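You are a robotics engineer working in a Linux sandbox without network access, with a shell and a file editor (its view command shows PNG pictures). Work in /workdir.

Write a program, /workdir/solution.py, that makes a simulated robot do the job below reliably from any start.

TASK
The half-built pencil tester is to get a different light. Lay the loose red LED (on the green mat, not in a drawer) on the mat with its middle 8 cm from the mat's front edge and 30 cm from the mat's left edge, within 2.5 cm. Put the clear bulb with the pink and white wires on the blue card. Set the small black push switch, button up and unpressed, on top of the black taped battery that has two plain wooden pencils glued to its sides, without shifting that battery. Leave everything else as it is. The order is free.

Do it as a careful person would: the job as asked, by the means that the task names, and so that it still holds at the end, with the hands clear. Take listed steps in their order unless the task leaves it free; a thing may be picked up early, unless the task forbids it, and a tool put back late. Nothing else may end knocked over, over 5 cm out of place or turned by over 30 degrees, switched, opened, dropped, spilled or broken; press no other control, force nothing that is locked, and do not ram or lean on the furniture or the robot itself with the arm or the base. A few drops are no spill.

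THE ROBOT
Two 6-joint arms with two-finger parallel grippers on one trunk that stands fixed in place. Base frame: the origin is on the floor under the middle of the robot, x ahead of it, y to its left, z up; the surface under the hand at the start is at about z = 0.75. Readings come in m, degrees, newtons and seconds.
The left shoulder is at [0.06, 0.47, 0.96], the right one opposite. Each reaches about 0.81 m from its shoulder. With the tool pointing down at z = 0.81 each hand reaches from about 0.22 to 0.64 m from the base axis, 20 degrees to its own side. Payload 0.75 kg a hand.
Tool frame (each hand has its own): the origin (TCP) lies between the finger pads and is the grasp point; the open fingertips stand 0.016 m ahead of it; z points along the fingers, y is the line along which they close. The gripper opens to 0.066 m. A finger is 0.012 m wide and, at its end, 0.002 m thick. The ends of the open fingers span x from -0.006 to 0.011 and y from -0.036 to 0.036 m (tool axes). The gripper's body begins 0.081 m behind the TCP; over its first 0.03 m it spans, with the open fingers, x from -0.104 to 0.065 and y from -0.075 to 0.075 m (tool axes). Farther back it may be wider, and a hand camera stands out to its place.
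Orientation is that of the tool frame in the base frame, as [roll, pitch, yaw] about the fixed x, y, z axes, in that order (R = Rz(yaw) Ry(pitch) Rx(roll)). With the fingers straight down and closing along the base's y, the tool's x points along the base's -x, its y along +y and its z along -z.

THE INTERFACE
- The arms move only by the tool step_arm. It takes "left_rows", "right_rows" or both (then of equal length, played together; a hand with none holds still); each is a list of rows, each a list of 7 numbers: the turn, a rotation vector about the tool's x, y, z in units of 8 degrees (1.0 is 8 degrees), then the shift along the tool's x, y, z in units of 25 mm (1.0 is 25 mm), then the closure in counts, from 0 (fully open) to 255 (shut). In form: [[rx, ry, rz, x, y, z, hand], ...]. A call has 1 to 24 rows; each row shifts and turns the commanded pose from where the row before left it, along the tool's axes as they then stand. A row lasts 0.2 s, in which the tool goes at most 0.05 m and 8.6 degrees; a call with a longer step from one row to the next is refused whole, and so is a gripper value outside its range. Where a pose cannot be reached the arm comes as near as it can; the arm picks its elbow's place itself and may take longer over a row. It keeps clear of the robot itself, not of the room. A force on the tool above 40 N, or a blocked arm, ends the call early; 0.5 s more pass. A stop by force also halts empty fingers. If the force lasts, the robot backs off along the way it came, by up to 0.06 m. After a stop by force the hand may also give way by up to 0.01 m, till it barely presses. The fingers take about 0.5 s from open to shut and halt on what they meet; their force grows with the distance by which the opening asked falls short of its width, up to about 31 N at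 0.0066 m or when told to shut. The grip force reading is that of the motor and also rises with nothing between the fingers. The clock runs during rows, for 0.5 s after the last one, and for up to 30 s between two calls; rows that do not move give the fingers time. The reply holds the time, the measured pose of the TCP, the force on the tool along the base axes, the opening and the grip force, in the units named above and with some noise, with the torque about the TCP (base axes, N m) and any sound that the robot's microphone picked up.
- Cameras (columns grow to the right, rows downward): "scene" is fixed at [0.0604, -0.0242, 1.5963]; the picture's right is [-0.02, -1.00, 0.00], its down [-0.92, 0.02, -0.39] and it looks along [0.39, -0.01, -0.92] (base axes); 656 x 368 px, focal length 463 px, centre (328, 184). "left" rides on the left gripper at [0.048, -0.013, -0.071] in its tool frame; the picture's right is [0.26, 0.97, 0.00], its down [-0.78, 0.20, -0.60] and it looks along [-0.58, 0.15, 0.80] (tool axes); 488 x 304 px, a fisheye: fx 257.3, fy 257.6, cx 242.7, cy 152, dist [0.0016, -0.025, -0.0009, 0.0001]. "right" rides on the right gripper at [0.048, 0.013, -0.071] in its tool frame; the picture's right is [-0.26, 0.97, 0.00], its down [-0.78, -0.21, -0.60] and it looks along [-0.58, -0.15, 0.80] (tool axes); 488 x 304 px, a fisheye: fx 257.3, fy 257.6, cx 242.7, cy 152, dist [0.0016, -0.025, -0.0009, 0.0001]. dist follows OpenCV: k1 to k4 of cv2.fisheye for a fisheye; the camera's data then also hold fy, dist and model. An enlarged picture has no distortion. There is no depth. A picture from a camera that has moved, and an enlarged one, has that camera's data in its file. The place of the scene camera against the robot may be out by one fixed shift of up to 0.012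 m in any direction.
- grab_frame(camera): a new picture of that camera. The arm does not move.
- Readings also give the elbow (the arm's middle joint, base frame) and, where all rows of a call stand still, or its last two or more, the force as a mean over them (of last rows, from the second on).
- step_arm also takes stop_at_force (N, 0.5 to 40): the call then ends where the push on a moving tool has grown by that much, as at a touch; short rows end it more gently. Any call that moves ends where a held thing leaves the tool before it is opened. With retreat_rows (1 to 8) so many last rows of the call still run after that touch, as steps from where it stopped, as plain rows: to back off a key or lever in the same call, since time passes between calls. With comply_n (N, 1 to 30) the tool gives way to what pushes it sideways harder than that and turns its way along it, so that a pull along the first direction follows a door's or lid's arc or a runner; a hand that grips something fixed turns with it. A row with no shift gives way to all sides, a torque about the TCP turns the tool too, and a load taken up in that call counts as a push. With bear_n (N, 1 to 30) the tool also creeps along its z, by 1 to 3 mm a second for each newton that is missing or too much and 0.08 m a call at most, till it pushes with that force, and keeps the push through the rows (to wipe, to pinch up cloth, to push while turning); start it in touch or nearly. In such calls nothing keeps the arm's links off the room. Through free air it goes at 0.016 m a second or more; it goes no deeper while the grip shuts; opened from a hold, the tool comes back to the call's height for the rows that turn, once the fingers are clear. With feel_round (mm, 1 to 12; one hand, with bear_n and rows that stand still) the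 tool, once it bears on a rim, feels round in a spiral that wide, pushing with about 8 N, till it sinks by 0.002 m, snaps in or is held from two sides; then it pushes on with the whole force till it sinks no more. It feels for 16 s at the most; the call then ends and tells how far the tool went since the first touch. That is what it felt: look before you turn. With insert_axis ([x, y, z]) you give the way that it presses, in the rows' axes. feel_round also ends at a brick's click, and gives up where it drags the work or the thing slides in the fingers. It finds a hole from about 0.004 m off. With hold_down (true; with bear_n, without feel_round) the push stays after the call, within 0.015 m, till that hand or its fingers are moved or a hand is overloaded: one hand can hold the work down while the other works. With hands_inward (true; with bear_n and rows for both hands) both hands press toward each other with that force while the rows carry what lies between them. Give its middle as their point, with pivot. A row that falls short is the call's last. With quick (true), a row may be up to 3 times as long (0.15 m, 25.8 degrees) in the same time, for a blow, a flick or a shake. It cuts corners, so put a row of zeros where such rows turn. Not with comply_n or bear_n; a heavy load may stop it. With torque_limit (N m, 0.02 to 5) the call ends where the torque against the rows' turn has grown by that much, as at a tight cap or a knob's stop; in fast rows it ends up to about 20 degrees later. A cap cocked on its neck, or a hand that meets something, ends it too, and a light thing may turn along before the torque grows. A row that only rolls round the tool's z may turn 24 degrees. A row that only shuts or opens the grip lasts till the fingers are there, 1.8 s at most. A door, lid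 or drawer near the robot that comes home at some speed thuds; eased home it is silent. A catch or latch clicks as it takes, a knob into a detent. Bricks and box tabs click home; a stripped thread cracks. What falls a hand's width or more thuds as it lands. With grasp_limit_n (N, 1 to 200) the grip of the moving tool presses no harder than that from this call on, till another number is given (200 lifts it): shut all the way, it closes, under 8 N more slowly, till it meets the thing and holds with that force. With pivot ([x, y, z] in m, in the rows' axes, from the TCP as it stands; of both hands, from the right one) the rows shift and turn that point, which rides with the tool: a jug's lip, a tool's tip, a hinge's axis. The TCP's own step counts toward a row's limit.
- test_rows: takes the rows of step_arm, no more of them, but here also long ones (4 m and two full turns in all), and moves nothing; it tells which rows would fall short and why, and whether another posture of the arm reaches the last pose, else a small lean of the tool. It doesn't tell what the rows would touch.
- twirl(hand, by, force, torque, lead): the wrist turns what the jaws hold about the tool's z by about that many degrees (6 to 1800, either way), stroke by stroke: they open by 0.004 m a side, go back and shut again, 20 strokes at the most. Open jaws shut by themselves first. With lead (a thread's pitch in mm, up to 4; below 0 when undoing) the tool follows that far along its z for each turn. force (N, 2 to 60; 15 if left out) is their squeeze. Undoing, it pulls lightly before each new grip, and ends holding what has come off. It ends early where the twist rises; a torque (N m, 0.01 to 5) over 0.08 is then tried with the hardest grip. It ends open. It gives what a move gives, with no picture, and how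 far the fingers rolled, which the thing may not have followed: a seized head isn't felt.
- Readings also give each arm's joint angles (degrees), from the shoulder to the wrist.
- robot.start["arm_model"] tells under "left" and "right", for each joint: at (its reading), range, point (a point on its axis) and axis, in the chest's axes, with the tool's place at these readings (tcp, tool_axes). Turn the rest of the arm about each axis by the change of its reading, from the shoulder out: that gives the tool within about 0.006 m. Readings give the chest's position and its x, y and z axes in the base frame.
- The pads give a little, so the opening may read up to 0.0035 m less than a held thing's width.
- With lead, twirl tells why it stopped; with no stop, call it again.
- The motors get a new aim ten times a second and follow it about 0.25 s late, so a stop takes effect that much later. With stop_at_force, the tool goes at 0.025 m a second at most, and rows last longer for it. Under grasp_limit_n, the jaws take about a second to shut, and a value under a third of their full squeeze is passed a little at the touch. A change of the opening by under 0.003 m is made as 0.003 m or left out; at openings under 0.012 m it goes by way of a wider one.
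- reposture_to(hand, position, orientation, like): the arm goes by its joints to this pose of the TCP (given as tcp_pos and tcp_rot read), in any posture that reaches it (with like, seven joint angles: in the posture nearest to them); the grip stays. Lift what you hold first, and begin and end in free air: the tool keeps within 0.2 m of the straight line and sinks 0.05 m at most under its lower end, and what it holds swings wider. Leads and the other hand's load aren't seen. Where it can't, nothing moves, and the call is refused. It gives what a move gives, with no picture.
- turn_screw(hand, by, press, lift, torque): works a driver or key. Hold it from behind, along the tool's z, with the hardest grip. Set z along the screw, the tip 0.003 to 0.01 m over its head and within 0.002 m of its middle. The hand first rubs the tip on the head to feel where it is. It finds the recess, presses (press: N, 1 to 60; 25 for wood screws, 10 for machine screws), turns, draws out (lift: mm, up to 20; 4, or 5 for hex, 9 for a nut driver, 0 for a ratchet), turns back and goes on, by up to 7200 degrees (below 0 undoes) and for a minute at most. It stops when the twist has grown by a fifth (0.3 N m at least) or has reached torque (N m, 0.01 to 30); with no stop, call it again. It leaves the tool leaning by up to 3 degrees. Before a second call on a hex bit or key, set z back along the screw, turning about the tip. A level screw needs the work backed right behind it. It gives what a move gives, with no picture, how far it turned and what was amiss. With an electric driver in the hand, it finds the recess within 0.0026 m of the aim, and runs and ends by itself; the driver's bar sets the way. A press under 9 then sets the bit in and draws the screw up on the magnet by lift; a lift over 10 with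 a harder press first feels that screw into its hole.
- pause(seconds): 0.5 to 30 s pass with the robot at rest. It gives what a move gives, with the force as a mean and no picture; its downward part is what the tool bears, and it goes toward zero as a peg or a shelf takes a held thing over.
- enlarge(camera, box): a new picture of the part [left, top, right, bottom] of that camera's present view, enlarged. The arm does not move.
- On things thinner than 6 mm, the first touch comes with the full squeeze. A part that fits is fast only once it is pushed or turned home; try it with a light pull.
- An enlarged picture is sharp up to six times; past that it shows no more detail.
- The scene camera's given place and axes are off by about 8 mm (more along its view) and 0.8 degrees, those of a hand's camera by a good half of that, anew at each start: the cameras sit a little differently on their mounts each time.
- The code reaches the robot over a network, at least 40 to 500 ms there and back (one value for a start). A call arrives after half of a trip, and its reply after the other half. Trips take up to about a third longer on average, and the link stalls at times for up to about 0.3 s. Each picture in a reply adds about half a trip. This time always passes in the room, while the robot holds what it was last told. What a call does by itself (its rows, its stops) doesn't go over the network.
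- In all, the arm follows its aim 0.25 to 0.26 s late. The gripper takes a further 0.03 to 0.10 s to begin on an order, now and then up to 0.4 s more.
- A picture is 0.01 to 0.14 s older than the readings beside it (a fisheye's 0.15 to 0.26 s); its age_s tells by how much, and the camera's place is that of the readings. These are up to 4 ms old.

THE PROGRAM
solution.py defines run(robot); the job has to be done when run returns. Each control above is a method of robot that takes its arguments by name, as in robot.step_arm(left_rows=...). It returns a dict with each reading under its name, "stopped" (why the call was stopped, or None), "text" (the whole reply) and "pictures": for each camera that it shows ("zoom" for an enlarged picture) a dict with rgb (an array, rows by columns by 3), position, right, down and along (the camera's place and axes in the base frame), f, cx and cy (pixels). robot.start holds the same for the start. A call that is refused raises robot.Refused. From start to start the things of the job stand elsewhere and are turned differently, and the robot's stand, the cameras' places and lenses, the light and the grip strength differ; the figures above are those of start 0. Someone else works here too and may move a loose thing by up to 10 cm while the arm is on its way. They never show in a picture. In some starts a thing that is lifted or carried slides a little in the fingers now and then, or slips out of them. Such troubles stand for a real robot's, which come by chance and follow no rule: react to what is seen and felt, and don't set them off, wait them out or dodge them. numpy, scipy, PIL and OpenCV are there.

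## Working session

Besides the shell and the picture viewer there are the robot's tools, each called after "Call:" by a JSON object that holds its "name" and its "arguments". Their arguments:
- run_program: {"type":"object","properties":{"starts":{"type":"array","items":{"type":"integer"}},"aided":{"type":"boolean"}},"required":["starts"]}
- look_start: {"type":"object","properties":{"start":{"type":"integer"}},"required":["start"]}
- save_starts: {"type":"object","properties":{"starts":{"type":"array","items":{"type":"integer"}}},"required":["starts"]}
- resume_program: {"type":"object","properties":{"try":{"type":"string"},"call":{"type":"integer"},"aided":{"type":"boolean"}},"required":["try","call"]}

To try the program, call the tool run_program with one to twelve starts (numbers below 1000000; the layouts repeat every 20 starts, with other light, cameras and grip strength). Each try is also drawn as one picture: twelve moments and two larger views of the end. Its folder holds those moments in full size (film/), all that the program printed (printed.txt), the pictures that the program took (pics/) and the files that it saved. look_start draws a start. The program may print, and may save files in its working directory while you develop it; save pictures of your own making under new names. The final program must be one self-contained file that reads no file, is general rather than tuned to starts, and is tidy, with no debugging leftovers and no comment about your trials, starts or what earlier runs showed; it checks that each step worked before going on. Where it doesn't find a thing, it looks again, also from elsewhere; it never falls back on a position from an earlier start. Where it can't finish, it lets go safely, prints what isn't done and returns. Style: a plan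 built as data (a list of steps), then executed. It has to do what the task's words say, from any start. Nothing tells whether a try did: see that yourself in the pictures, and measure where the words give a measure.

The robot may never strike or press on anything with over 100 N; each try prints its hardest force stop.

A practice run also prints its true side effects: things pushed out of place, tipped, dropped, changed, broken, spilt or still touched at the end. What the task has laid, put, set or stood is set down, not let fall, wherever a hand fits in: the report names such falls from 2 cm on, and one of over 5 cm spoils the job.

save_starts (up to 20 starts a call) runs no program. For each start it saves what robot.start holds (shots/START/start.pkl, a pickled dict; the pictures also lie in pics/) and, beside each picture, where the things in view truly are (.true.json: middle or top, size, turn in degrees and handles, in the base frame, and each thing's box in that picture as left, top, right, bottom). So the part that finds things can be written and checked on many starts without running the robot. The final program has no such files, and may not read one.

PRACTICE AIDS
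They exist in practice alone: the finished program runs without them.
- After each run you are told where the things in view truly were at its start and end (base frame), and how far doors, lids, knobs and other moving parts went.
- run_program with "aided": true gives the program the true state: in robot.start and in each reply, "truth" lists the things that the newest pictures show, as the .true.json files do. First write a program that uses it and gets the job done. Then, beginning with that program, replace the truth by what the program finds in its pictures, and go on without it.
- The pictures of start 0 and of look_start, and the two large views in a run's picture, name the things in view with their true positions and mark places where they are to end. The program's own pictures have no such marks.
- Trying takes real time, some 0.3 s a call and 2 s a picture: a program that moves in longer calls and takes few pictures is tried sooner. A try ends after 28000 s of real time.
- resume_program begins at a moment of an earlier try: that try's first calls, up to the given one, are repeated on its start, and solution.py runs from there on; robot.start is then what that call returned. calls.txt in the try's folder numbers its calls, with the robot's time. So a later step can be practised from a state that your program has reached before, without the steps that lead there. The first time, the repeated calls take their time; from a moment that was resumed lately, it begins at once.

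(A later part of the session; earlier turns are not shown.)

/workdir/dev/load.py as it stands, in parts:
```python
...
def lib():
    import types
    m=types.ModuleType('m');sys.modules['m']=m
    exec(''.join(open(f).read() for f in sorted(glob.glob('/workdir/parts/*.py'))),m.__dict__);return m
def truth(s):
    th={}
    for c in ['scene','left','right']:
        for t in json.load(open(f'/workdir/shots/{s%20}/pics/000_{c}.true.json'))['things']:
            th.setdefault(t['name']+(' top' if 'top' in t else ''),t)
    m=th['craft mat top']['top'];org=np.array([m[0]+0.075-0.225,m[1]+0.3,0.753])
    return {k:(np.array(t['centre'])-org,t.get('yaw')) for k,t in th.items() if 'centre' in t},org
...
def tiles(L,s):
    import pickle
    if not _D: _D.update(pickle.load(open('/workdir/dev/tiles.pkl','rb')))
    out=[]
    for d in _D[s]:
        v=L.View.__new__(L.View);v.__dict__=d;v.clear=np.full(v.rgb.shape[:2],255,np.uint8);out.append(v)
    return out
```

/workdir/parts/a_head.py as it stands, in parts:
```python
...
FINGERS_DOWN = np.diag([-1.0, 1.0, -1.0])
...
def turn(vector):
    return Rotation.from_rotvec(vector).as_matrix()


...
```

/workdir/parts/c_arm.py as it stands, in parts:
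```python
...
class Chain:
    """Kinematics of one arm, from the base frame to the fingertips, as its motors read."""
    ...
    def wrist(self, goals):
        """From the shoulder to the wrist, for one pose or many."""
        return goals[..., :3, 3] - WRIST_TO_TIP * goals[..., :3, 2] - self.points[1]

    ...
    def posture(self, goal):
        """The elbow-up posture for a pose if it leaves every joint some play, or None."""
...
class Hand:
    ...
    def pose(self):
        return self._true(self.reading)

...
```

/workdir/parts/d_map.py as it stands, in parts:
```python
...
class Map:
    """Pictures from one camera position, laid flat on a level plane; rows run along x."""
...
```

```bash
cd /workdir; ls runs/007_start25 runs/007_start25/pics | head -40; cat runs/007_start25/log.txt | head -90
```

```text
runs/007_start25:
calls.txt
film
film.png
log.txt
pics
printed.txt
recs.pkl
solution.py
survey0.jpg
survey1.jpg
survey2.jpg
survey3.jpg
survey4.jpg
survey5.jpg
survey6.jpg
tracks.jpg

runs/007_start25/pics:
000_left.json
000_left.png
000_right.json
000_right.png
000_scene.json
000_scene.png
003_scene.json
003_scene.png
004_zoom.json
004_zoom.png
005_zoom.json
005_zoom.png
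006_zoom.json
006_zoom.png
007_zoom.json
007_zoom.png
008_zoom.json
008_zoom.png
009_zoom.json
009_zoom.png
010_zoom.json
open 0.044 -> 0.0441 0.1
mount [-4.1  1.5  1.8]
  look [ 4.9 -5.4 -0.5] [1.1 0.7 1.9]
open 0.044 -> 0.0441 0.1
mount [ 0.3  1.3 -4.2]
  look [ 3.5 -8.2  4.2] [ 3.  3. -2.]
survey 0
  find wired bulb [ 251.  -168.6    0. ] 109 sc 0.76 1
  find blue card [  96.4 -445.3    0. ] 90 sc 0.94 1
  find red LED [136.3 -58.    0. ] -90 sc 0.81 1
  find push switch [ 236.4 -373.8    0. ] 64 sc 0.82 1
  find battery [ 202.8 -232.2    0. ] 9 sc 0.83 1
PLAN wired bulb left lean -8 skew 0 open 16 spot [24.   0.   0.8] -40 blue card
open 0.0162 -> 0.0159 0.0
48s move l 1 to [ 251.2 -169.    36.7] 109 miss [-0.5  1.6 -0.7] 0.4deg op 15.9
  look [-1.6  0.3  0.4] [-0.1 -0.1 -0.1]
  track 0 wired bulb [ 251.  -168.7    0. ] 110 sc 0.76 d [ 0.  -0.1  0. ] 1
50s move l 1 to [ 251.2 -169.1   22.7] 110 miss [ 0.8 -0.7  1.4] 0.4deg op 15.9
  look [-1.6  0.4  0.7] [-0.1 -0.1  0. ]
  track 1 wired bulb [ 251.  -168.7    0. ] 110 sc 0.76 d [0. 0. 0.] 0
52s move l 1 to [ 251.2 -169.1   10.7] 110 miss [-0.3 -0.1 -0.1] 0.2deg op 15.9
  track 2 wired bulb [ 251.2 -168.7    0. ] 110 sc 0.75 d [0.2 0.  0. ] 0
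55s move l 1 to [ 251.4 -169.1   -0.3] 110 miss [ 0.8 -1.1  1.5] 0.5deg op 15.9
LAND [-0.5 -0.6  0.9]
open 0 -> 0.0045 13.4
58s move l 1 to [ 251.8 -170.6   12.2] 110 miss [ 0.8  0.4 -0.2] 0.3deg op 4.5
  look [-1.5  0.2  0.8] [-0.1 -0.1 -0.1]
62s move l 11 to [ 214.1 -234.9   30.2] 95 miss [-1.5  0.7 -1.4] 0.4deg op 4.5
  look [-0.9  1.6  0.5] [ 0.2 -0.1 -0. ]
66s move l 11 to [ 171.4 -303.7   15.2] 79 miss [ 0.5 -0.6  0.1] 0.6deg op 4.5
  look [-0.7  1.8 -0.2] [ 0.2 -0.1 -0. ]
70s move l 10 to [ 132.9 -364.2   15.2] 65 miss [ 1.1  1.6 -0.3] 0.5deg op 4.5
  look [-1.   1.6  0.2] [ 0.1 -0.1 -0. ]
73s move l 10 to [  95.2 -422.8   15.2] 50 miss [-0.7  0.9 -0.3] 0.3deg op 4.5
  look [-0.9  1.5 -0. ] [ 0.1 -0.2 -0.1]
  track 3 blue card [  96.4 -445.7    0. ] 90 sc 0.94 d [ 0.  -0.5  0. ] 0
76s move l 1 to [  95.2 -422.8    9. ] 50 miss [-1.3  1.   0.5] 0.4deg op 4.5
  look [-1.6  1.7  0.6] [-0.2 -0.  -0. ]
77s move l 1 to [  95.2 -422.8    0. ] 50 miss [-0.6 -0.1  0.6] 0.4deg op 4.5
  look [-1.9  1.6  0.6] [-0.2 -0.  -0. ]
LAND [-2.4  1.5  0.2]
open 0.014199999999999999 -> 0.0144 0.0
81s move l 1 to [  94.3 -422.6   30.7] 50 miss [ 0.6  0.7 -0.8] 0.2deg op 14.4
  look [-1.6  0.7  0.4] [-0.2  0.   0. ]
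  track 4 wired bulb [  92.2 -422.6    0.8] 49 sc 0.68 d [-4.2 -1.3  0. ] -1
survey 1
  find wired bulb [  91.7 -422.8    0. ] 50 sc 0.62 1
  find blue card [  96.9 -445.7    0. ] 90 sc 0.93 1
  find red LED [136.3 -58.    0. ] -90 sc 0.81 1
  find push switch [ 236.4 -373.8    0. ] 64 sc 0.82 1
  find battery [ 202.8 -232.2    0. ] 9 sc 0.83 1
PLAN red LED left lean 0 skew 0 open 16 spot [  80.  -313.7    0. ] -90 None
open 0.0162 -> 0.0144 0.1
  look [-5.1 -2.   3.5] [-1.3  0.1  0.1]
100s move l 1 to [136.3 -57.8  36. ] 90 miss [-0.7 -0.7  0.1] 0.2deg op 14.4
  look [-1.7  0.6  0.7] [-0. -0. -0.]
  track 5 red LED [136.6 -58.5   0. ] -90 sc 0.80 d [ 0.3 -0.5  0. ] 0
102s move l 1 to [136.6 -58.3  22. ] 90 miss [2.7 0.  1.5] 0.3deg op 14.4
  look [-1.4  0.6  0.3] [-0.1 -0.  -0. ]
  track 6 red LED [136.6 -58.7   0. ] -90 sc 0.79 d [ 0.  -0.2  0. ] 0
105s move l 1 to [136.6 -58.5  10. ] 90 miss [-0.2  0.7 -0.3] 0.3deg op 14.4
  look [-1.7  0.8  0.3] [-0.1 -0.  -0. ]
  track 7 red LED [136.6 -58.9   0. ] -89 sc 0.77 d [ 0.  -0.2  0. ] 1
107s move l 1 to [136.6 -58.7  -1. ] 91 miss [ 2.  -0.5  1. ] 0.4deg op 14.4
  look [-1.8  0.6  0.5] [-0.1  0.   0. ]
LAND [0.2 0.1 0.5]
open 0 -> 0.0045 14.5
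111s move l 1 to [140.3 -61.1  12.2] 91 miss [ 0.9 -0.2  0.6] 0.1deg op 4.5
  look [-1.7  0.5  0.2] [-0.1 -0.1 -0.1]
114s move l 10 to [ 120.8 -146.1   15.2] 91 miss [ 0.3 -2.5 -0.6] 0.3deg op 4.5
  look [-0.5  2.1  0.6] [ 0.3 -0.2 -0.1]
118s move l 9 to [ 100.4 -231.    25.2] 90 miss [ 1.  -0.1  1.1] 0.2deg op 4.2
  look [-0.5  1.7 -0.1] [ 0.1 -0.2 -0. ]
122s move l 9 to [  80.  -315.9   15.2] 90 miss [ 0.5 -0.1  0.3] 0.4deg op 4.2
  look [-0.6  1.7 -0.2] [ 0.1 -0.2 -0. ]
123s move l 1 to [  80.  -315.9    8.2] 90 miss [-0.1 -1.3  0.3] 0.4deg op 4.2
  look [-1.8  0.6  0.4] [-0.1 -0.1  0. ]
125s move l 1 to [  80.  -315.9   -0.8] 90 miss [-0.4 -1.   0.5] 0.5deg op 4.2
  look [-1.8  1.   0.5] [-0.1  0.  -0. ]
LAND [-2.2 -0.  -0. ]
open 0.014199999999999999 -> 0.0141 0.2
128s move l 1 to [  80.2 -316.4   29.5] 90 miss [-0.1  1.3 -1.6] 0.2deg op 14.4
  look [-1.7  0.   0.4] [-0.1 -0.  -0. ]
  track 8 red LED [  77.9 -312.1    0. ] -90 sc 0.82 d [-2.1  1.6  0. ] 0
survey 2
  find wired bulb [  91.5 -423.     0. ] 50 sc 0.60 1
  find blue card [  96.9 -445.7    0. ] 90 sc 0.93 1
  find red LED [  77.6 -311.6    0. ] -91 sc 0.86 1
  find push switch [ 236.4 -373.8    0. ] 64 sc 0.82 1
  find battery [ 202.8 -232.2    0. ] 9 sc 0.83 1
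```

View /workdir/runs/007_start20/survey0.jpg

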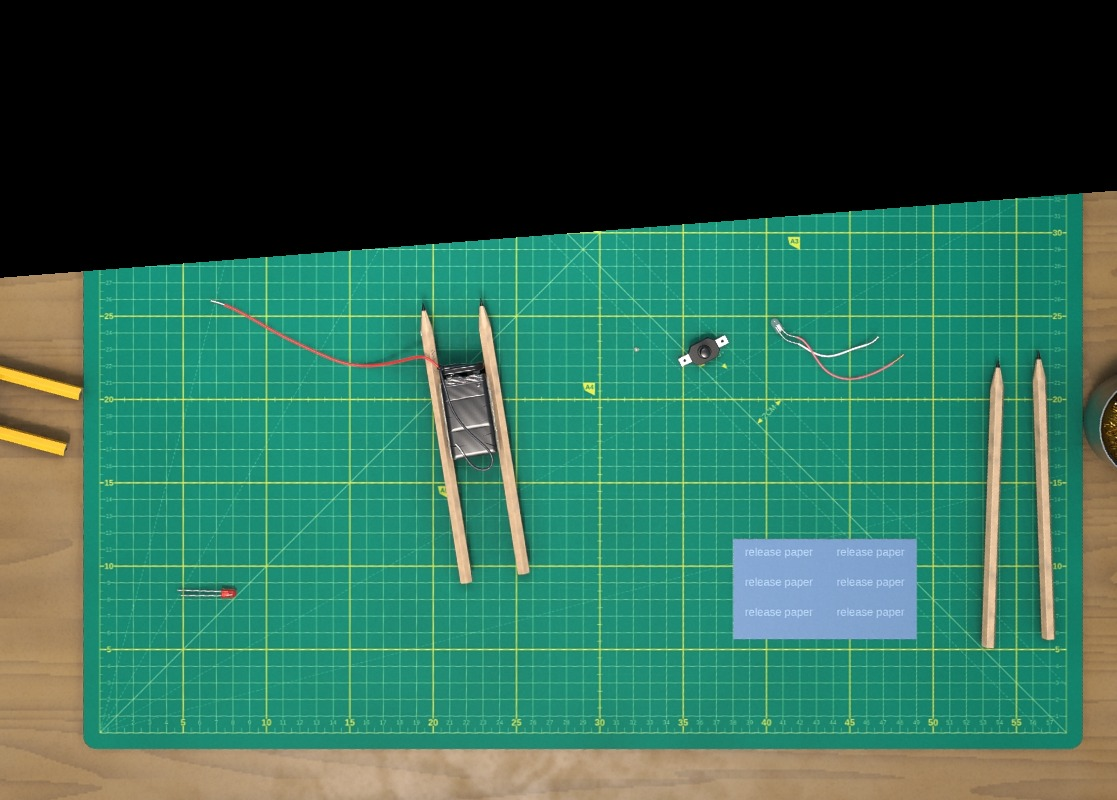

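```bash
cd /workdir; sed -n 20,60p runs/007_start25/calls.txt | cut -c1-200; cat runs/007_start25/pics/000_left.json; ls runs/007_start25/pics | sed -n 50,70p | tr '\n' ' '; cat dev/base.py | head -40; sed -n 90,200p runs/007_start25/log.txt
```

```text
20 20.9 s step_arm
21 22.2 s pause
22 22.5 s grab_frame
23 22.8 s enlarge
24 23.4 s grab_frame
25 26.5 s reposture_to
26 26.8 s enlarge
27 27.1 s enlarge
28 27.5 s enlarge
29 27.8 s enlarge
30 28.2 s enlarge
31 28.5 s enlarge
32 28.9 s enlarge
33 29.2 s enlarge
34 42.6 s step_arm
35 44.6 s reposture_to
36 44.9 s grab_frame
37 47.6 s step_arm
38 47.8 s grab_frame
39 48.2 s enlarge
40 50.0 s step_arm
41 50.2 s grab_frame
42 50.6 s enlarge
43 52.4 s step_arm
44 52.7 s grab_frame
45 53.1 s enlarge
46 54.6 s step_arm
47 54.9 s grab_frame
48 56.8 s step_arm
49 58.1 s step_arm
50 58.4 s grab_frame
51 62.1 s step_arm
52 62.3 s grab_frame
53 66.0 s step_arm
54 66.2 s grab_frame
55 69.6 s step_arm
56 69.8 s grab_frame
57 73.2 s step_arm
58 73.4 s grab_frame
59 74.0 s grab_frame
60 75.5 s step_arm
{"position": [0.3459, 0.2785, 1.0207], "right": [-0.2553, 0.9669, 0.0028], "down": [0.7809, 0.2044, 0.5902], "along": [0.5701, 0.1528, -0.8072], "f": 257.3, "cx": 242.7, "cy": 152.0, "fy": 257.6, "dist": [0.0016, -0.025, -0.0009, 0.0001], "model": "fisheye", "age_s": 0.193}036_zoom.png 037_zoom.json 037_zoom.png 041_left.json 041_left.png 043_left.json 043_left.png 045_zoom.json 045_zoom.png 047_left.json 047_left.png 048_zoom.json 048_zoom.png 050_left.json 050_left.png 051_zoom.json 051_zoom.png 054_left.json 054_left.png 058_left.json 058_left.png import numpy as np, cv2, pickle, time
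from scipy.spatial.transform import Rotation as Rot
def rpy(r): return Rot.from_euler('xyz', r, degrees=True).as_matrix()
DOWN=np.diag([-1.,1,-1])
def down(yaw): return Rot.from_euler('z',yaw,degrees=True).as_matrix()@DOWN
def rows_between(p0,R0,p1,R1,grip,step=0.04,ang=8.0,n=None):
    rv=Rot.from_matrix(R0.T@R1).as_rotvec(degrees=True)
    if n is None: n=max(1,int(np.ceil(max(np.linalg.norm(p1-p0)/step,np.linalg.norm(rv)/ang))))
    rows=[];R=R0.copy();dR=Rot.from_rotvec(rv/n,degrees=True).as_matrix()
    for i in range(n):
        rows.append([*(rv/n/8),*(R.T@(p1-p0)/n/0.025),grip]); R=R@dR
    return [[float(x) for x in r] for r in rows]
def project(pic,P):
    d=np.asarray(P,float)-pic['position']
    x,y,z=d@pic['right'],d@pic['down'],d@pic['along']
    if pic.get('model')=='fisheye':
        r=np.hypot(x,y);th=np.arctan2(r,z);k=pic['dist']
        td=th*(1+k[0]*th**2+k[1]*th**4+k[2]*th**6+k[3]*th**8)
        s=td/np.maximum(r,1e-9)
        return np.stack([pic['cx']+pic['f']*x*s,pic['cy']+pic['fy']*y*s],-1)
    return np.stack([pic['cx']+pic['f']*x/z,pic['cy']+pic['f']*y/z],-1)
  find battery [ 202.8 -232.2    0. ] 9 sc 0.83 1
PLAN push switch left lean -23 skew 12 open 26 spot [ 8.  -3.5 18. ] -170 battery
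open 0.026013274122871834 -> 0.0264 0.0
  look [-2.3 -1.2  0.4] [-0.5  0.9 -0.6]
146s move l 1 to [ 235.8 -376.1   39.2] 76 miss [ 2.5 -0.3 -0.5] 0.4deg op 26.4
  look [-1.4  1.8  0.8] [-0.1 -0.1 -0. ]
  track 9 push switch [ 236.7 -373.8    0. ] 64 sc 0.78 d [0.3 0.  0. ] 0
149s move l 1 to [ 236.1 -376.1   25.2] 76 miss [ 1.3 -0.2  2.6] 0.6deg op 26.4
  look [-1.5  1.4  0.7] [-0.1 -0.1  0. ]
  track 10 push switch [ 236.5 -373.6    0. ] 64 sc 0.73 d [-0.2  0.2  0. ] 0
151s move l 1 to [ 235.9 -375.9   13.2] 76 miss [-0.9 -0.  -1. ] 0.2deg op 26.4
  look [-1.8  1.2  0.4] [-0.1 -0.1 -0. ]
  track 11 push switch [ 236.7 -373.6    0. ] 64 sc 0.67 d [0.2 0.  0. ] 0
154s move l 1 to [ 236.1 -375.9    2.2] 76 miss [-0.5  0.3 -0.4] 0.2deg op 26.4
  look [-1.4  1.8  0.8] [-0.2 -0.1  0.1]
155s move l 1 to [ 234.1 -373.8   12.6] 76 miss [-1.6  2.1 -1.6] 0.3deg op 26.4
157s move l 1 to [ 237.5 -377.4    2.2] 76 miss [-0.8  1.9 -0.4] 0.2deg op 26.4
  look [-1.7  1.6  0.6] [-0.2 -0.1  0. ]
159s move l 1 to [ 234.9 -374.    12.4] 76 miss [-0.4 -0.6 -1. ] 0.2deg op 26.4
!! move Trouble('the left arm cannot reach there')
!! land Trouble('the left arm cannot reach there')
!! advance Trouble('the left arm cannot reach there')
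survey 3
  find wired bulb [  91.5 -423.     0. ] 50 sc 0.61 1
  find blue card [  96.9 -445.7    0. ] 90 sc 0.93 1
  find red LED [  77.6 -311.6    0. ] -91 sc 0.86 1
  find push switch [ 236.1 -373.8    0. ] 65 sc 0.82 1
  find battery [ 202.8 -232.2    0. ] 9 sc 0.83 1
PLAN push switch left lean -23 skew 12 open 26 spot [ 8.  -3.5 18. ] -170 battery
open 0.026013274122871834 -> 0.0264 0.0
  look [-1.5  1.1  0.5] [-0.3 -0.   0. ]
174s move l 1 to [ 235.6 -376.1   39.2] 77 miss [ 0.9  0.6 -0.6] 0.2deg op 26.4
  look [-1.5  1.7  0.6] [-0.  -0.1  0. ]
  track 12 push switch [ 236.3 -373.6    0. ] 65 sc 0.77 d [0.2 0.2 0. ] 0
177s move l 1 to [ 235.7 -376.    25.2] 77 miss [ 1.7 -0.2  4.4] 0.5deg op 26.4
  look [-1.9  1.7  1. ] [-0.2 -0.   0. ]
  track 13 push switch [ 236.3 -373.6    0. ] 65 sc 0.74 d [0. 0. 0.] 0
179s move l 1 to [ 235.7 -376.    13.2] 77 miss [ 0.2 -0.2  1. ] 0.4deg op 26.4
  look [-1.5  1.4  0.7] [-0.1 -0.   0.1]
  track 14 push switch [ 236.3 -373.5    0. ] 65 sc 0.66 d [0.  0.2 0. ] 0
181s move l 1 to [ 235.7 -375.8    2.2] 77 miss [-1.9  1.8 -0.3] 0.5deg op 26.1
  look [-2.   1.5  0.5] [-0.1 -0.   0. ]
183s move l 1 to [ 231.9 -372.5   12.4] 77 miss [-0.2  1.3 -2.4] 0.3deg op 26.4
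185s move l 1 to [ 238.4 -378.     2.2] 77 miss [-1.1  2.2 -0.6] 0.3deg op 26.1
  look [-1.8  1.5  0.8] [-0.2 -0.  -0.1]
LAND [-0.2  1.4 -0.9]
open 0 -> 0.0123 12.5
189s move l 1 to [ 237.7 -377.    13.4] 77 miss [-1.   1.2 -3.8] 0.4deg op 12.0
  look [-1.8  1.3  0.6] [-0.1 -0.  -0.1]
192s move l 10 to [ 249.9 -365.7   21.4] 107 miss [ 0.5 -0.5 -0.8] 0.3deg op 12.0
  look [-1.2  1.1  0.1] [-0.4 -0.2  0.2]
196s move l 9 to [ 256.5 -333.7   16.4] 138 miss [-0.7 -0.4 -1.4] 0.3deg op 12.0
  look [-1.5  1.5  0.7] [-0.1 -0.4  0.2]
199s move l 9 to [ 246.4 -286.1   16.4] 168 miss [-2.   2.  -0.5] 0.4deg op 12.0
  look [-1.   1.4  1.5] [ 0.1 -0.5  0.4]
202s move l 9 to [ 213.8 -233.6   31.4] -161 miss [ 0.3 -1.1 -0.5] 0.4deg op 12.0
  look [-0.9  0.5  1.7] [ 0.2 -0.5  0.1]
  track 15 battery none
206s move l 1 to [ 213.1 -234.2   44.6] -161 miss [-1.2  0.3 -0.9] 0.4deg op 12.0
210s move l 10 to [ 247.5 -287.6   16.4] 168 miss [-2.8  0.9 -4.2] 0.6deg op 12.0
214s move l 10 to [ 259.1 -341.2   21.4] 134 miss [-1.7  1.2 -2.4] 0.7deg op 12.0
  look [-1.8 -0.8 -0.1] [-0.2  0.5 -0.3]
217s move l 10 to [ 249.7 -373.3   21.4] 99 miss [-0.8  0.7 -1.8] 0.3deg op 12.0
  look [-1.5  0.   1.2] [ 0.   0.3 -0.3]
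!! move Trouble('the left arm cannot reach there')
open 0.016 -> 0.0159 0.0
!! advance Trouble('the left arm cannot reach there')
survey 4
  find wired bulb [  91.5 -423.2    0. ] 50 sc 0.62 1
  find blue card [  96.4 -445.7    0. ] 90 sc 0.92 1
  find red LED [  77.6 -311.6    0. ] -91 sc 0.87 1
  find push switch [ 247.4 -373.7    0. ] 99 sc 0.83 1
  find battery [ 202.8 -232.2    0. ] 9 sc 0.83 1
PLAN push switch left lean -23 skew 0 open 24 spot [ 8.  -3.5 18. ] -170 battery
open 0.0235 -> 0.024 0.1
  look [-1.6  1.   0.7] [-0.1 -0.1 -0. ]
236s move l 1 to [ 247.8 -376.    39.2] 99 miss [1.1 1.  0.8] 0.3deg op 24.0
  look [-1.6  0.3  0.5] [-0.2 -0.2 -0. ]
  track 16 push switch [ 247.7 -373.7    0. ] 98 sc 0.79 d [0.3 0.  0. ] -1
239s move l 1 to [ 248.  -376.1   25.2] 98 miss [ 1.1 -0.2 -0.5] 0.3deg op 24.0
  look [-1.7  1.1  0.5] [-0.1 -0.1  0.1]
  track 17 push switch [ 247.7 -373.5    0. ] 98 sc 0.73 d [0.  0.2 0. ] 0
241s move l 1 to [ 248.  -375.9   13.2] 98 miss [ 2.1 -1.2  3.2] 0.6deg op 24.0
  look [-1.8  1.3  0.4] [-0.2 -0.1 -0. ]
  track 18 push switch [ 247.7 -373.3    0. ] 98 sc 0.68 d [0.  0.2 0. ] 0
244s move l 1 to [ 248.  -375.7    2.2] 98 miss [0.6 0.4 0. ] 0.2deg op 24.0
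  look [-1.8  1.1  0.6] [-0. -0. -0.]
LAND [-1.3  1.5 -0.4]
open 0 -> 0.012 12.2
247s move l 1 to [ 248.5 -375.4   13.8] 98 miss [ 2.2 -0.   1.2] 0.6deg op 12.0
  look [-2.   1.   0.2] [-0.1 -0.   0. ]
251s move l 12 to [ 260.4 -344.    16.8] 132 miss [ 0.3  1.6 -2.4] 0.2deg op 12.0
  look [-1.5  1.3 -0.1] [-0.2 -0.4  0.2]
255s move l 11 to [ 250.7 -292.1   16.8] 165 miss [ 0.2  0.  -0.7] 0.2deg op 12.0
  look [-1.   1.1  1.3] [ 0.1 -0.6  0.4]
258s move l 11 to [ 213.3 -233.7   31.8] -161 miss [ 0.4 -0.6 -0.6] 0.4deg op 12.0
  look [-1.2  0.5  1.6] [ 0.2 -0.4  0.2]
  track 19 battery none
262s move l 1 to [ 212.5 -233.8   44.7] -161 miss [-1.3  1.6 -1.9] 0.5deg op 12.0
266s move l 12 to [ 248.4 -291.6   16.8] 166 miss [-1.4  1.3 -2.3] 0.4deg op 12.0
270s move l 11 to [ 257.8 -344.1   16.8] 132 miss [-2.   0.5 -2.6] 0.2deg op 12.0
274s move l 11 to [ 248.  -375.5   16.8] 98 miss [-0.4  1.4 -0.4] 0.2deg op 12.0
  look [-1.8 -0.2  1.1] [-0.   0.2 -0.2]
276s move l 1 to [ 248.  -375.5    9.8] 98 miss [-0.7  0.8 -0.8] 0.3deg op 12.0
  look [-1.9  1.   0.7] [-0.1 -0.  -0.1]
277s move l 1 to [ 248.  -375.5    0.8] 98 miss [ 1.  -0.5  1. ] 0.5deg op 12.0
  look [-2.   0.8  0.6] [-0.1 -0.1 -0. ]
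LAND [-1.1  0.3  0.7]
open 0.0215 -> 0.021 0.1
!! advance Trouble('the battery is no longer where it was')
survey 5
```

```bash
cd /workdir; cat dev/t10.py dev/t11.py dev/t12.py; python3 -c "
import pickle;D=pickle.load(open('dev/tiles.pkl','rb'));print(list(D))"; python3 - <<'E'
import sys;sys.path.insert(0,'dev')
from load import *
for s in range(20):
    T,org=truth(s)
    print(s,np.round(org[:2],3),' '.join(f'{k[:9]}:{np.round(v[0]*1000).astype(int).tolist()}/{v[1]}' for k,v in T.items() if any(w in k for w in ('led','switch','batt','card')) and 'top' not in k))
E
```

```text
import sys,pickle,time;sys.path.insert(0,'dev')
from load import *
L=lib();np.set_printoptions(precision=1,suppress=True)
for s in (1,3,4,5,6,8,9,10,15,17):
    t=time.time();m=L.Map(tiles(L,s),(-0.03,-0.63),(0.48,0.06),0.0006);T,org=truth(s);out=f'{s:2d} '
    for sh,name,off in((L.LED,'led',-0.0138),(L.BULB,'wired led',0),(L.SWITCH,'push switch',0)):
        F=sorted([m.refine(sh,g) for g in m._candidates(sh,6)],key=lambda f:-f.score);f=F[0]
        o=[g for g in F if np.linalg.norm(g.place-f.place)>0.012]+F[-1:]
        e=(f.carry(np.array([off,0,0]))-T[name][0])[:2]*1000 if name in T else f.place[:2]*1000
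        out+=f'| {name[:6]} {f.score:.2f}/{o[0].score:.2f} {(o[0].place[:2]*1000).astype(int)} {np.degrees(L.heading(f.pose[:2,0])):.0f} {f.side if f.side<0 else ""}'
    print(out,f'{time.time()-t:.1f}s')
import sys,pickle,time;sys.path.insert(0,'dev')
from load import *
L=lib();np.set_printoptions(precision=3,suppress=True)
for s in (1,3,4,5,6,8,9,10,15,17):
    m=L.Map(tiles(L,s),*L.WORK_AREA,0.0006);T,org=truth(s);st=pickle.load(open(f'shots/{s}/start.pkl','rb'))
    H=[L.Hand(None,x,st) for x in('left','right')]
    for h in H:h.set_base(L.pose(position=-org))
    F={sh:m.find(sh) for sh in(L.LED,L.BULB,L.SWITCH,L.BATTERY,L.CARD)};F[None]=L.Sighting(np.eye(4));out=f'{s:2d}'
    for step in L.PLAN:
        f=F[step.part.shape];r=L.Relief(m,F[L.BATTERY],step.part,f);t=time.time();out+=' | '
        for k in range(3):
            try:g=L.plan_leg(H,step,f,F[step.onto],r,F[L.CARD])
            except L.Trouble as e: out+=str(e);break
            lean=np.degrees(np.arcsin(g.hold[2,0]));sk=np.degrees(L.turn_between(g.hold,g.reach)[2]);D=F[g.onto].pose@g.spot
            out+=f'{g.hand.side[0]} lean{lean:.0f} sk{sk:.0f} o{g.opening*1000:.0f} st{g.hand.strain(f.pose@g.reach):.1f},{g.hand.strain(D@g.hold):.1f} turn{np.degrees(L.wrap(L.heading(D[:3,0])-L.heading(f.pose[:3,0]))):.0f} '
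            f=L.Sighting(D,f.side)
            if step.reached(L.Sighting(np.linalg.inv(F[step.onto].pose)@D)):break
            out+=f'via{D[:2,3]} '
    print(out,f'{time.time()-t:.1f}s')
import sys,pickle;sys.path.insert(0,'dev')
from load import *;import cv2
L=lib();ims=[]
for run in sys.argv[2:]:
    R=pickle.load(open(run+'/recs.pkl','rb'))
    for d,name,P,side in R['tracks']:
        if name!='battery':continue
        v=L.View.__new__(L.View);v.__dict__=d;k=L.Sighting(P,side);sh=L.BATTERY
        m=L.Map.around([v],k.place,sh.radius+0.015,sh.grain/5);f=m.refine(sh,k)
        def clues(k): return [(round(float(m.sample(c,k.carry(a)).sum()/(1e-6+m.sample('seen',k.carry(a)).sum())),2),round(float(m.sample(c,k.carry(b)).sum()/(1e-6+m.sample('seen',k.carry(b)).sum())),2),round(float(m.sample('seen',k.carry(a)).mean()),2)) for c,a,b in sh.clues]
        print(run,round(f.score,2),((f.place-k.place)*1000).round(1),clues(k))
        im=v.rgb.copy();im[v.clear==0]=im[v.clear==0]//2+np.uint8([70,0,70]);ims.append(cv2.resize(im,None,fx=1.3,fy=1.3));break
ims+=[ims[0]*0]*(-len(ims)%3)
Image.fromarray(np.vstack([np.hstack(ims[i:i+3]) for i in range(0,len(ims),3)])).save(sys.argv[1])
[1, 5, 10, 15, 17, 3, 4, 6, 8, 9]
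0 [0.274 0.255] push swit:[239, -372, 3]/-63.0 taped bat:[203, -232, 9]/-81.0 release c:[96, -445, 0]/-90.0 led:[94, -75, 3]/-90.0 battery c:[229, -228, 9]/-81.0
1 [0.224 0.305] push swit:[238, -361, 3]/-58.0 taped bat:[203, -232, 9]/-81.0 wired led:[286, -322, 3]/115.0 release c:[96, -445, 0]/-90.0 led:[98, -72, 3]/-90.0 battery m:[346, 80, 9]/-98.0 battery c:[229, -228, 9]/-81.0
2 [0.274 0.255] push swit:[241, -377, 3]/20.0 taped bat:[203, -232, 9]/-81.0 release c:[96, -445, 0]/-90.0 led:[106, -168, 3]/-90.0 battery c:[229, -228, 9]/-81.0 push swit:[241, -377, 9]/None
3 [0.274 0.305] push swit:[260, -363, 3]/-109.0 taped bat:[203, -232, 9]/-81.0 release c:[96, -445, 0]/-90.0 led:[130, -83, 3]/-90.0 battery c:[229, -228, 9]/-81.0
4 [0.224 0.255] push swit:[240, -366, 3]/-108.0 taped bat:[203, -232, 9]/-81.0 release c:[96, -445, 0]/-90.0 led:[62, -97, 3]/-90.0 battery m:[346, 80, 9]/-98.0
5 [0.274 0.405] push swit:[236, -374, 3]/64.0 taped bat:[203, -232, 9]/-81.0 release c:[96, -445, 0]/-90.0 led:[136, -45, 3]/-90.0 battery c:[229, -228, 9]/-81.0
6 [0.274 0.255] push swit:[238, -382, 3]/3.0 taped bat:[203, -232, 9]/-81.0 release c:[96, -445, 0]/-90.0 led:[68, -148, 3]/-90.0 battery c:[229, -228, 9]/-81.0
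7 [0.274 0.305] push swit:[237, -369, 3]/-149.0 taped bat:[203, -232, 9]/-81.0 release c:[96, -445, 0]/-90.0 led:[96, -37, 3]/-90.0 battery c:[229, -228, 9]/-81.0 battery m:[346, 80, 9]/-98.0
8 [0.274 0.255] push swit:[260, -363, 3]/-109.0 taped bat:[203, -232, 9]/-81.0 release c:[96, -445, 0]/-90.0 led:[79, -79, 3]/-90.0
9 [0.224 0.305] push swit:[260, -363, 3]/-109.0 taped bat:[203, -232, 9]/-81.0 release c:[96, -445, 0]/-90.0 led:[140, -103, 3]/-90.0 push swit:[260, -363, 9]/None battery c:[229, -228, 9]/-81.0
10 [0.224 0.305] push swit:[229, -364, 3]/111.0 taped bat:[203, -232, 9]/-81.0 release c:[96, -445, 0]/-90.0 led:[87, -116, 3]/-90.0 battery c:[229, -228, 9]/-81.0
11 [0.224 0.355] push swit:[234, -385, 3]/101.0 taped bat:[203, -232, 9]/-81.0 release c:[96, -445, 0]/-90.0 led:[134, -147, 3]/-90.0 battery c:[229, -228, 9]/-81.0
12 [0.224 0.405] push swit:[260, -363, 3]/-109.0 taped bat:[203, -232, 9]/-81.0 release c:[96, -445, 0]/-90.0 led:[92, -123, 3]/-90.0 battery c:[229, -228, 9]/-81.0 push swit:[260, -363, 9]/None battery m:[346, 80, 9]/-98.0
13 [0.274 0.255] push swit:[228, -359, 3]/-163.0 taped bat:[203, -232, 9]/-81.0 release c:[96, -445, 0]/-90.0 led:[72, -114, 3]/-90.0 battery c:[229, -228, 9]/-81.0
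14 [0.224 0.305] push swit:[236, -359, 3]/53.0 taped bat:[203, -232, 9]/-81.0 release c:[96, -445, 0]/-90.0 led:[111, -18, 3]/-90.0 battery c:[229, -228, 9]/-81.0 push swit:[236, -359, 9]/None
15 [0.224 0.305] push swit:[237, -378, 3]/-156.0 taped bat:[203, -232, 9]/-81.0 release c:[96, -445, 0]/-90.0 led:[72, -187, 3]/-90.0 battery c:[229, -228, 9]/-81.0
16 [0.274 0.255] push swit:[243, -378, 3]/-39.0 taped bat:[203, -232, 9]/-81.0 release c:[96, -445, 0]/-90.0 led:[113, -56, 3]/-90.0 battery c:[229, -228, 9]/-81.0 battery m:[346, 80, 9]/-98.0
17 [0.224 0.305] push swit:[232, -373, 3]/-167.0 taped bat:[203, -232, 9]/-81.0 release c:[96, -445, 0]/-90.0 led:[102, -57, 3]/-90.0 battery c:[229, -228, 9]/-81.0 push swit:[232, -373, 9]/None
18 [0.274 0.255] push swit:[260, -362, 3]/-109.0 taped bat:[203, -232, 9]/-81.0 release c:[96, -445, 0]/-90.0 led:[67, -194, 3]/-90.0 battery c:[229, -228, 9]/-81.0
19 [0.224 0.255] push swit:[260, -362, 3]/-109.0 taped bat:[203, -232, 9]/-81.0 release c:[96, -445, 0]/-90.0 led:[74, -177, 3]/-90.0 battery c:[229, -228, 9]/-81.0
```

```bash
cd /workdir; python3 - <<'E'
import sys;sys.path.insert(0,'dev')
from load import *;import cv2
L=lib();ims=[]
for s in (1,3,4,5,6,8,9,10,15,17):
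    m=L.Map(tiles(L,s),(0.12,-0.56),(0.36,-0.04),0.0007)
    im=m.rgb[::-1,::-1].copy();cv2.putText(im,str(s),(5,25),0,0.8,(255,255,255),2);ims.append(im)
Image.fromarray(np.vstack([np.hstack(ims[i:i+2]) for i in range(0,10,2)])).save('v/a.png')
E
```

```text
(no output)
```

View /workdir/v/a.png

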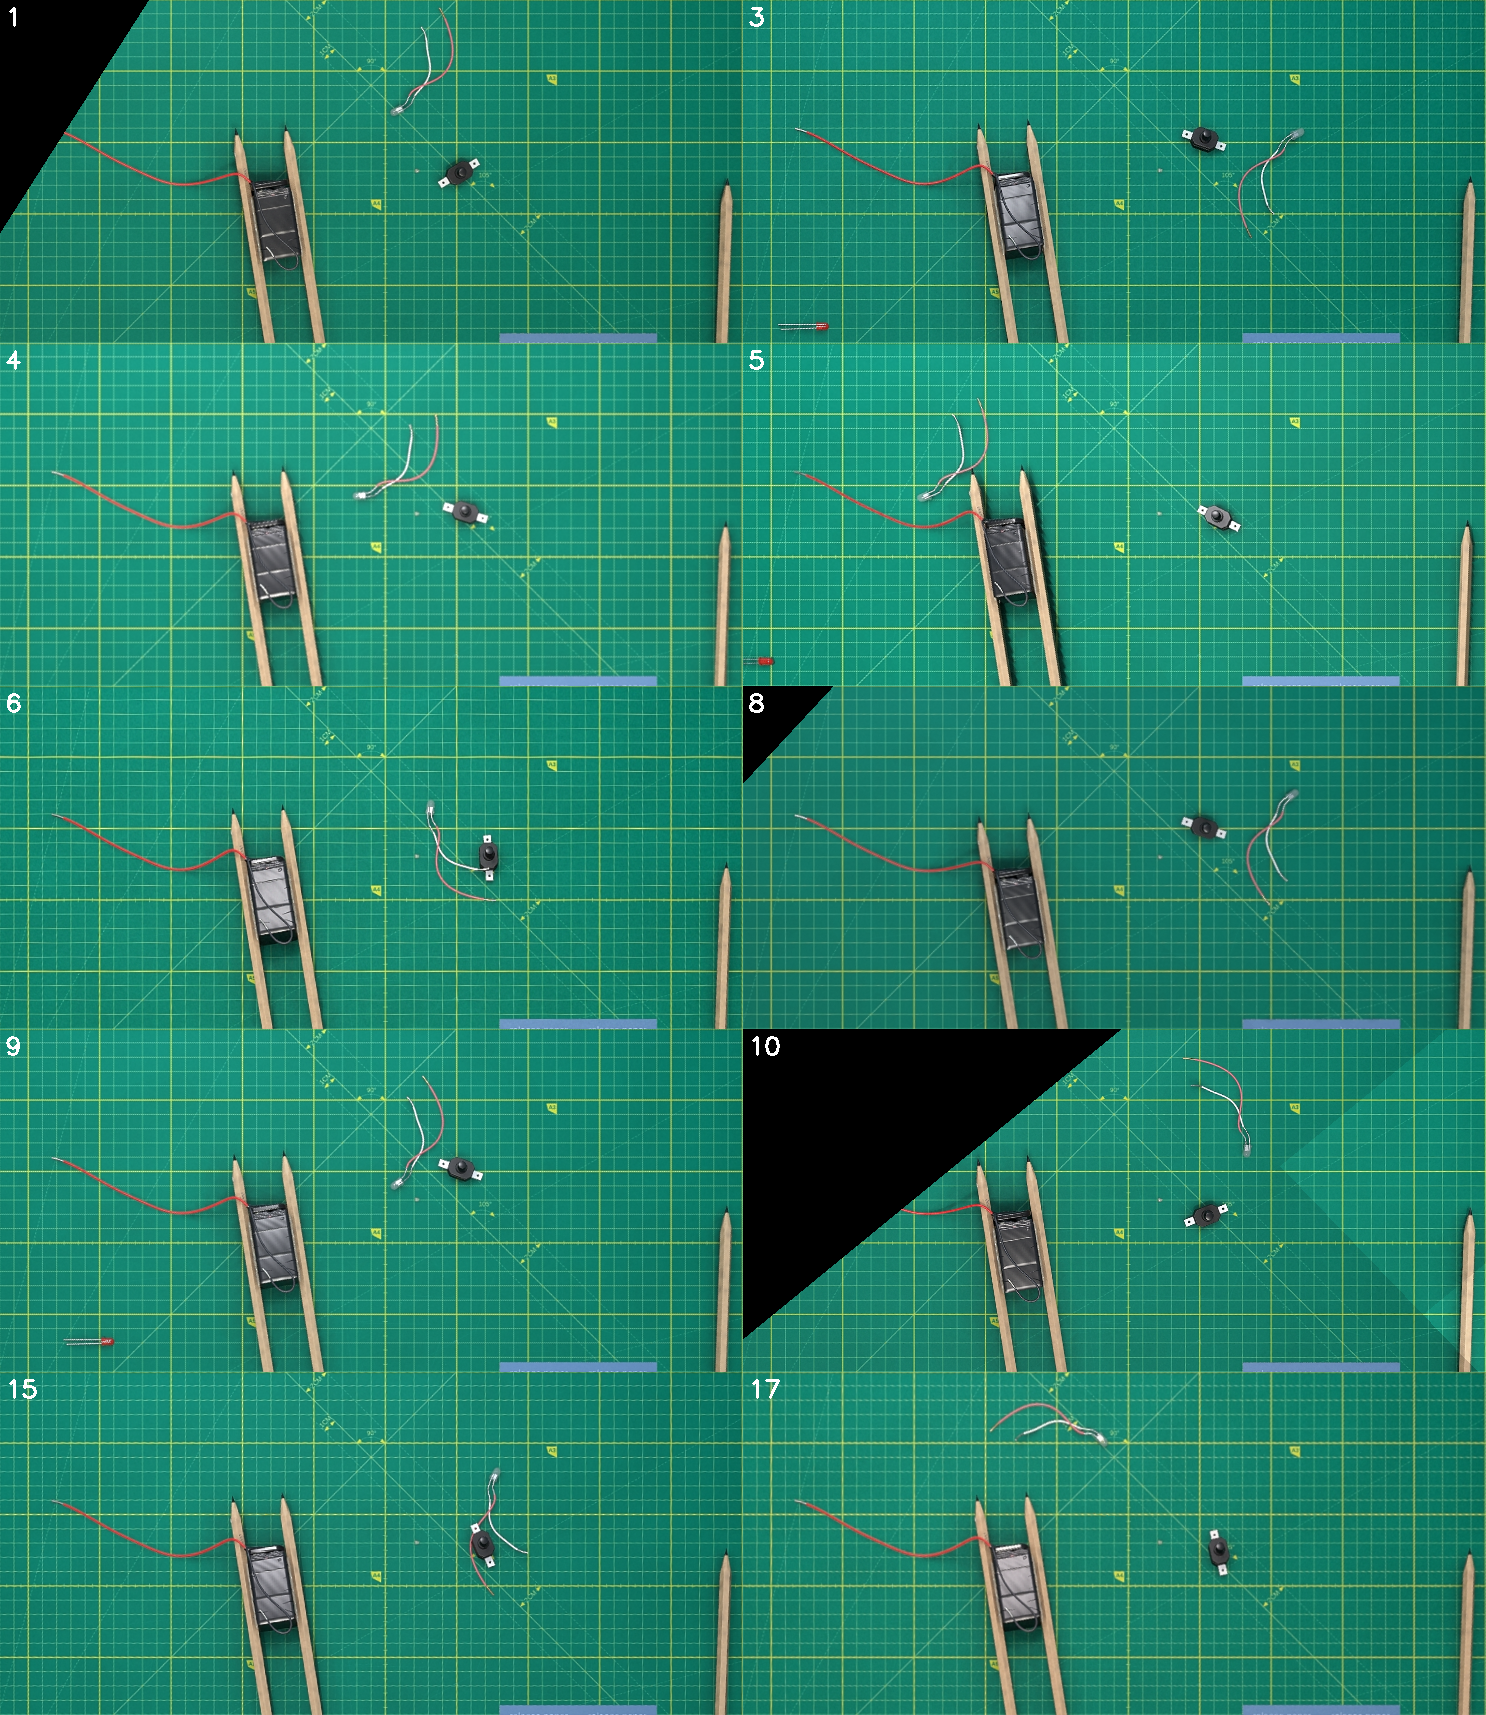

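```bash
cd /workdir; for s in 21 27 23; do echo == $s; grep -E "find push|PLAN push|!!|track.*switch|LAND" runs/007_start$s/log.txt | cut -c1-120 | head -22; done; python3 - <<'E'
import sys,pickle;sys.path.insert(0,'dev')
from load import *
L=lib();np.set_printoptions(precision=3,suppress=True)
st=pickle.load(open('shots/5/start.pkl','rb'))
c=L.Chain(st,'left');print(np.degrees(c.limits),c.points,c.axes,np.degrees(c.home))
for lean in (0,-23,23,-40):
  for r in (0.5,0.55,0.57,0.58,0.59,0.595,0.6,0.605,0.61):
    ax=L.turn([0,0,-0.8])@L.FINGERS_DOWN@L.turn([0,np.radians(lean),0])
    if ax[0,2]<0: ax=L.turn([0,0,-0.8+np.pi*0.85])@L.FINGERS_DOWN@L.turn([0,np.radians(lean),0])
    w=c.points[1]+np.array([r*np.cos(-0.8),r*np.sin(-0.8),0]);tip=w+0.216*ax[:,2];tip[2]=0.753
    g=L.pose(ax,tip);j=c.posture(g);print(lean,r,np.linalg.norm(c.wrist(g)).round(3),None if j is None else np.degrees(j).round(0))
E
```

```text
== 21
  find push switch [ 238.5 -360.8    0. ] 122 sc 0.79 1
LAND [1.  0.  0.8]
LAND [ 2.4 -1.7  0.2]
  find push switch [ 238.7 -361.1    0. ] 122 sc 0.79 1
LAND [ 0.4 -0.8  0.5]
LAND [ 1.8 -1.1 -0.1]
  find push switch [ 239.2 -361.4    0. ] 122 sc 0.79 1
PLAN push switch left lean -30 skew 0 open 24 spot [ 8.  -3.5 18. ] -170 battery
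  track 9 push switch none
!! advance Trouble('the push switch is no longer where it was')
  find push switch [ 241.9 -425.6    0. ] 123 sc 0.80 1
PLAN push switch right lean 0 skew 0 open 24 spot [ 120. -300.    0.] 120 None
  track 10 push switch [ 240.7 -424.8    0. ] 123 sc 0.80 d [-1.1  0.8  0. ] 0
  track 11 push switch [ 240.7 -424.9    0. ] 123 sc 0.82 d [ 0.  -0.2  0. ] 0
  track 12 push switch [ 240.9 -424.9    0. ] 123 sc 0.81 d [0.2 0.  0. ] 0
LAND [ 0.4 -0.8 -0.2]
LAND [ 0.5 -0.7 -0.4]
  track 13 push switch [ 120.  -299.5    0. ] 120 sc 0.83 d [0.  0.5 0. ] 0
  find push switch [ 120.8 -300.3    0. ] 120 sc 0.78 1
PLAN push switch left lean 0 skew 0 open 24 spot [ 8.  -3.5 18. ] -170 battery
  track 14 push switch [ 120.1 -299.4    0. ] 120 sc 0.84 d [-0.8  1.   0. ] 0
  track 15 push switch [ 120.1 -299.2    0. ] 120 sc 0.83 d [0.  0.2 0. ] 0
== 27
  find push switch [ 237.5 -369.4    0. ] 31 sc 0.68 1
LAND [-1.2  0.6  1. ]
LAND [-0.8  0.1  0.2]
  find push switch [ 237.5 -369.3    0. ] 31 sc 0.68 1
LAND [-1.3 -1.   0.9]
LAND [-1.6 -0.8 -0.2]
  find push switch [ 238.3 -368.2    0. ] 31 sc 0.67 1
LAND [-0.7  0.7  1. ]
LAND [-1.3 -1.1  0.2]
  find push switch [ 239.2 -368.8    0. ] 31 sc 0.67 1
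PLAN push switch right lean -16 skew 0 open 24 spot [ 120. -300.    0.] 0 None
  track 13 push switch none
!! advance Trouble('the push switch is no longer where it was')
  find push switch [ 181.7 -352.1    0. ] 26 sc 0.79 1
PLAN push switch right lean -8 skew 0 open 24 spot [ 120. -320.    0.] 75 None
  track 14 push switch [ 180.6 -352.9    0. ] 25 sc 0.74 d [-1.1 -0.8  0. ] -1
  track 15 push switch [ 179.5 -353.1    0. ] 25 sc 0.75 d [-1.1 -0.2  0. ] 0
  track 16 push switch [ 179.6 -352.9    0. ] 26 sc 0.77 d [0.2 0.2 0. ] 1
LAND [-0.2  1.1 -0.2]
LAND [-2.4 -0.6 -0.2]
  track 17 push switch [ 117.9 -320.3    0. ] 74 sc 0.82 d [-2.1 -0.3  0. ] -1
  find push switch [ 120.3 -319.3    0. ] 74 sc 0.82 1
== 23
  find push switch [ 260.7 -362.4    0. ] 71 sc 0.83 1
LAND [ 0.5 -1.4  0.9]
LAND [-0.4 -0.8 -0.5]
  find push switch [ 260.9 -362.2    0. ] 70 sc 0.83 1
LAND [-0.1 -0.6  0.8]
LAND [ 2.2  1.3 -0.3]
  find push switch [ 262.  -363.5    0. ] 70 sc 0.83 1
PLAN push switch right lean -30 skew 0 open 24 spot [ 8.  -3.5 18. ] 20 battery
  track 9 push switch [ 260.4 -362.4    0. ] 71 sc 0.72 d [-1.6  1.1  0. ] 1
  track 10 push switch [ 260.4 -362.5    0. ] 70 sc 0.68 d [ 0.  -0.2  0. ] -1
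  track 11 push switch [ 260.7 -362.5    0. ] 68 sc 0.64 d [0.3 0.  0. ] -3
LAND [ 1.5 -1.  -0.2]
!! move Trouble('the right arm cannot reach there')
LAND [ 1.2 -0.6  0. ]
!! advance Trouble('the right arm cannot reach there')
  find push switch [ 264.6 -363.7    0. ] 67 sc 0.83 1
PLAN push switch right lean -30 skew 0 open 24 spot [ 8.  -3.5 18. ] 20 battery
  track 12 push switch [ 262.4 -362.7    0. ] 67 sc 0.69 d [-2.2  1.   0. ] 0
  track 13 push switch [ 262.2 -362.9    0. ] 67 sc 0.68 d [-0.2 -0.2  0. ] 0
  track 14 push switch [ 262.7 -362.9    0. ] 64 sc 0.61 d [0.5 0.  0. ] -3
LAND [ 1.3 -0.3 -0.2]
!! move Trouble('the right arm cannot reach there')
[[-175.  175.]
 [-104.   70.]
 [   2.  178.]
 [-175.  175.]
 [-105.  126.]
 [-175.  175.]] [[0.06  0.47  0.912]
 [0.06  0.47  0.96 ]
 [0.144 0.429 1.251]
 [0.324 0.343 1.234]
 [0.414 0.3   1.225]
 [0.413 0.301 1.12 ]] [[ 0.     0.    -1.   ]
 [ 0.432  0.902  0.   ]
 [ 0.432  0.902  0.   ]
 [-0.898  0.431  0.087]
 [ 0.432  0.902 -0.001]
 [ 0.01  -0.003  1.   ]] [25.6   6.62 88.36  0.08 85.62 25.49]
0 0.5 0.5 [46. 44. 79.  0. 57. -0.]
0 0.55 0.55 [46. 54. 59.  0. 67. -0.]
0 0.57 0.57 [46. 59. 49.  0. 72. -0.]
0 0.58 0.58 [46. 62. 42.  0. 75. -0.]
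0 0.59 0.59 None
0 0.595 0.595 None
0 0.6 0.6 None
0 0.605 0.605 None
0 0.61 0.61 None
-23 0.5 0.5 [46. 46. 79. -0. 32. -0.]
-23 0.55 0.55 [46. 56. 59. -0. 42. -0.]
-23 0.57 0.57 [46. 61. 49. -0. 47. -0.]
-23 0.58 0.58 [46. 64. 43. -0. 51. -0.]
-23 0.59 0.59 None
-23 0.595 0.595 None
-23 0.6 0.6 None
-23 0.605 0.605 None
-23 0.61 0.61 None
23 0.5 0.5 [ 46.  45.  81.  18.  34. 139.]
23 0.55 0.55 [ 46.  55.  62.  15.  44. 144.]
23 0.57 0.57 [ 46.  59.  52.  14.  48. 145.]
23 0.58 0.58 [ 46.  62.  47.  13.  51. 146.]
23 0.59 0.59 [ 46.  66.  40.  13.  55. 147.]
23 0.595 0.595 None
23 0.6 0.6 None
23 0.605 0.605 None
23 0.61 0.61 None
-40 0.5 0.502 None
-40 0.55 0.552 [46. 59. 59. -0. 22. -0.]
-40 0.57 0.572 [46. 64. 48. -0. 27. -0.]
-40 0.58 0.581 None
-40 0.59 0.591 None
-40 0.595 0.596 None
-40 0.6 0.601 None
-40 0.605 0.606 None
-40 0.61 0.611 None
```

```bash
cd /workdir; python3 - <<'E'
from PIL import Image;import numpy as np,glob
a=[np.array(Image.open(f).convert('RGB')) for f in ['runs/007_start25/pics/000_left.png','runs/007_start25/pics/000_right.png']+sorted(glob.glob('runs/007_start25/pics/0[12]*_left.png'))[:1]+sorted(glob.glob('runs/007_start25/pics/0[12]*_right.png'))[:1]]
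Image.fromarray(np.vstack([np.hstack(a[:2]),np.hstack(a[2:4])])).save('v/a.png')
print([ (f[-12:],Image.open(f).size) for f in sorted(glob.glob('runs/007_start25/pics/0[0-5]*_zoom.png'))])
E
```

```text
[('004_zoom.png', (656, 368)), ('005_zoom.png', (656, 368)), ('006_zoom.png', (656, 368)), ('007_zoom.png', (656, 368)), ('008_zoom.png', (656, 368)), ('009_zoom.png', (656, 368)), ('010_zoom.png', (656, 368)), ('011_zoom.png', (656, 368)), ('017_zoom.png', (488, 488)), ('026_zoom.png', (488, 488)), ('029_zoom.png', (656, 368)), ('030_zoom.png', (656, 368)), ('031_zoom.png', (656, 368)), ('033_zoom.png', (656, 368)), ('034_zoom.png', (656, 368)), ('035_zoom.png', (656, 368)), ('036_zoom.png', (656, 368)), ('037_zoom.png', (656, 368)), ('045_zoom.png', (488, 488)), ('048_zoom.png', (488, 488)), ('051_zoom.png', (488, 488))]
```

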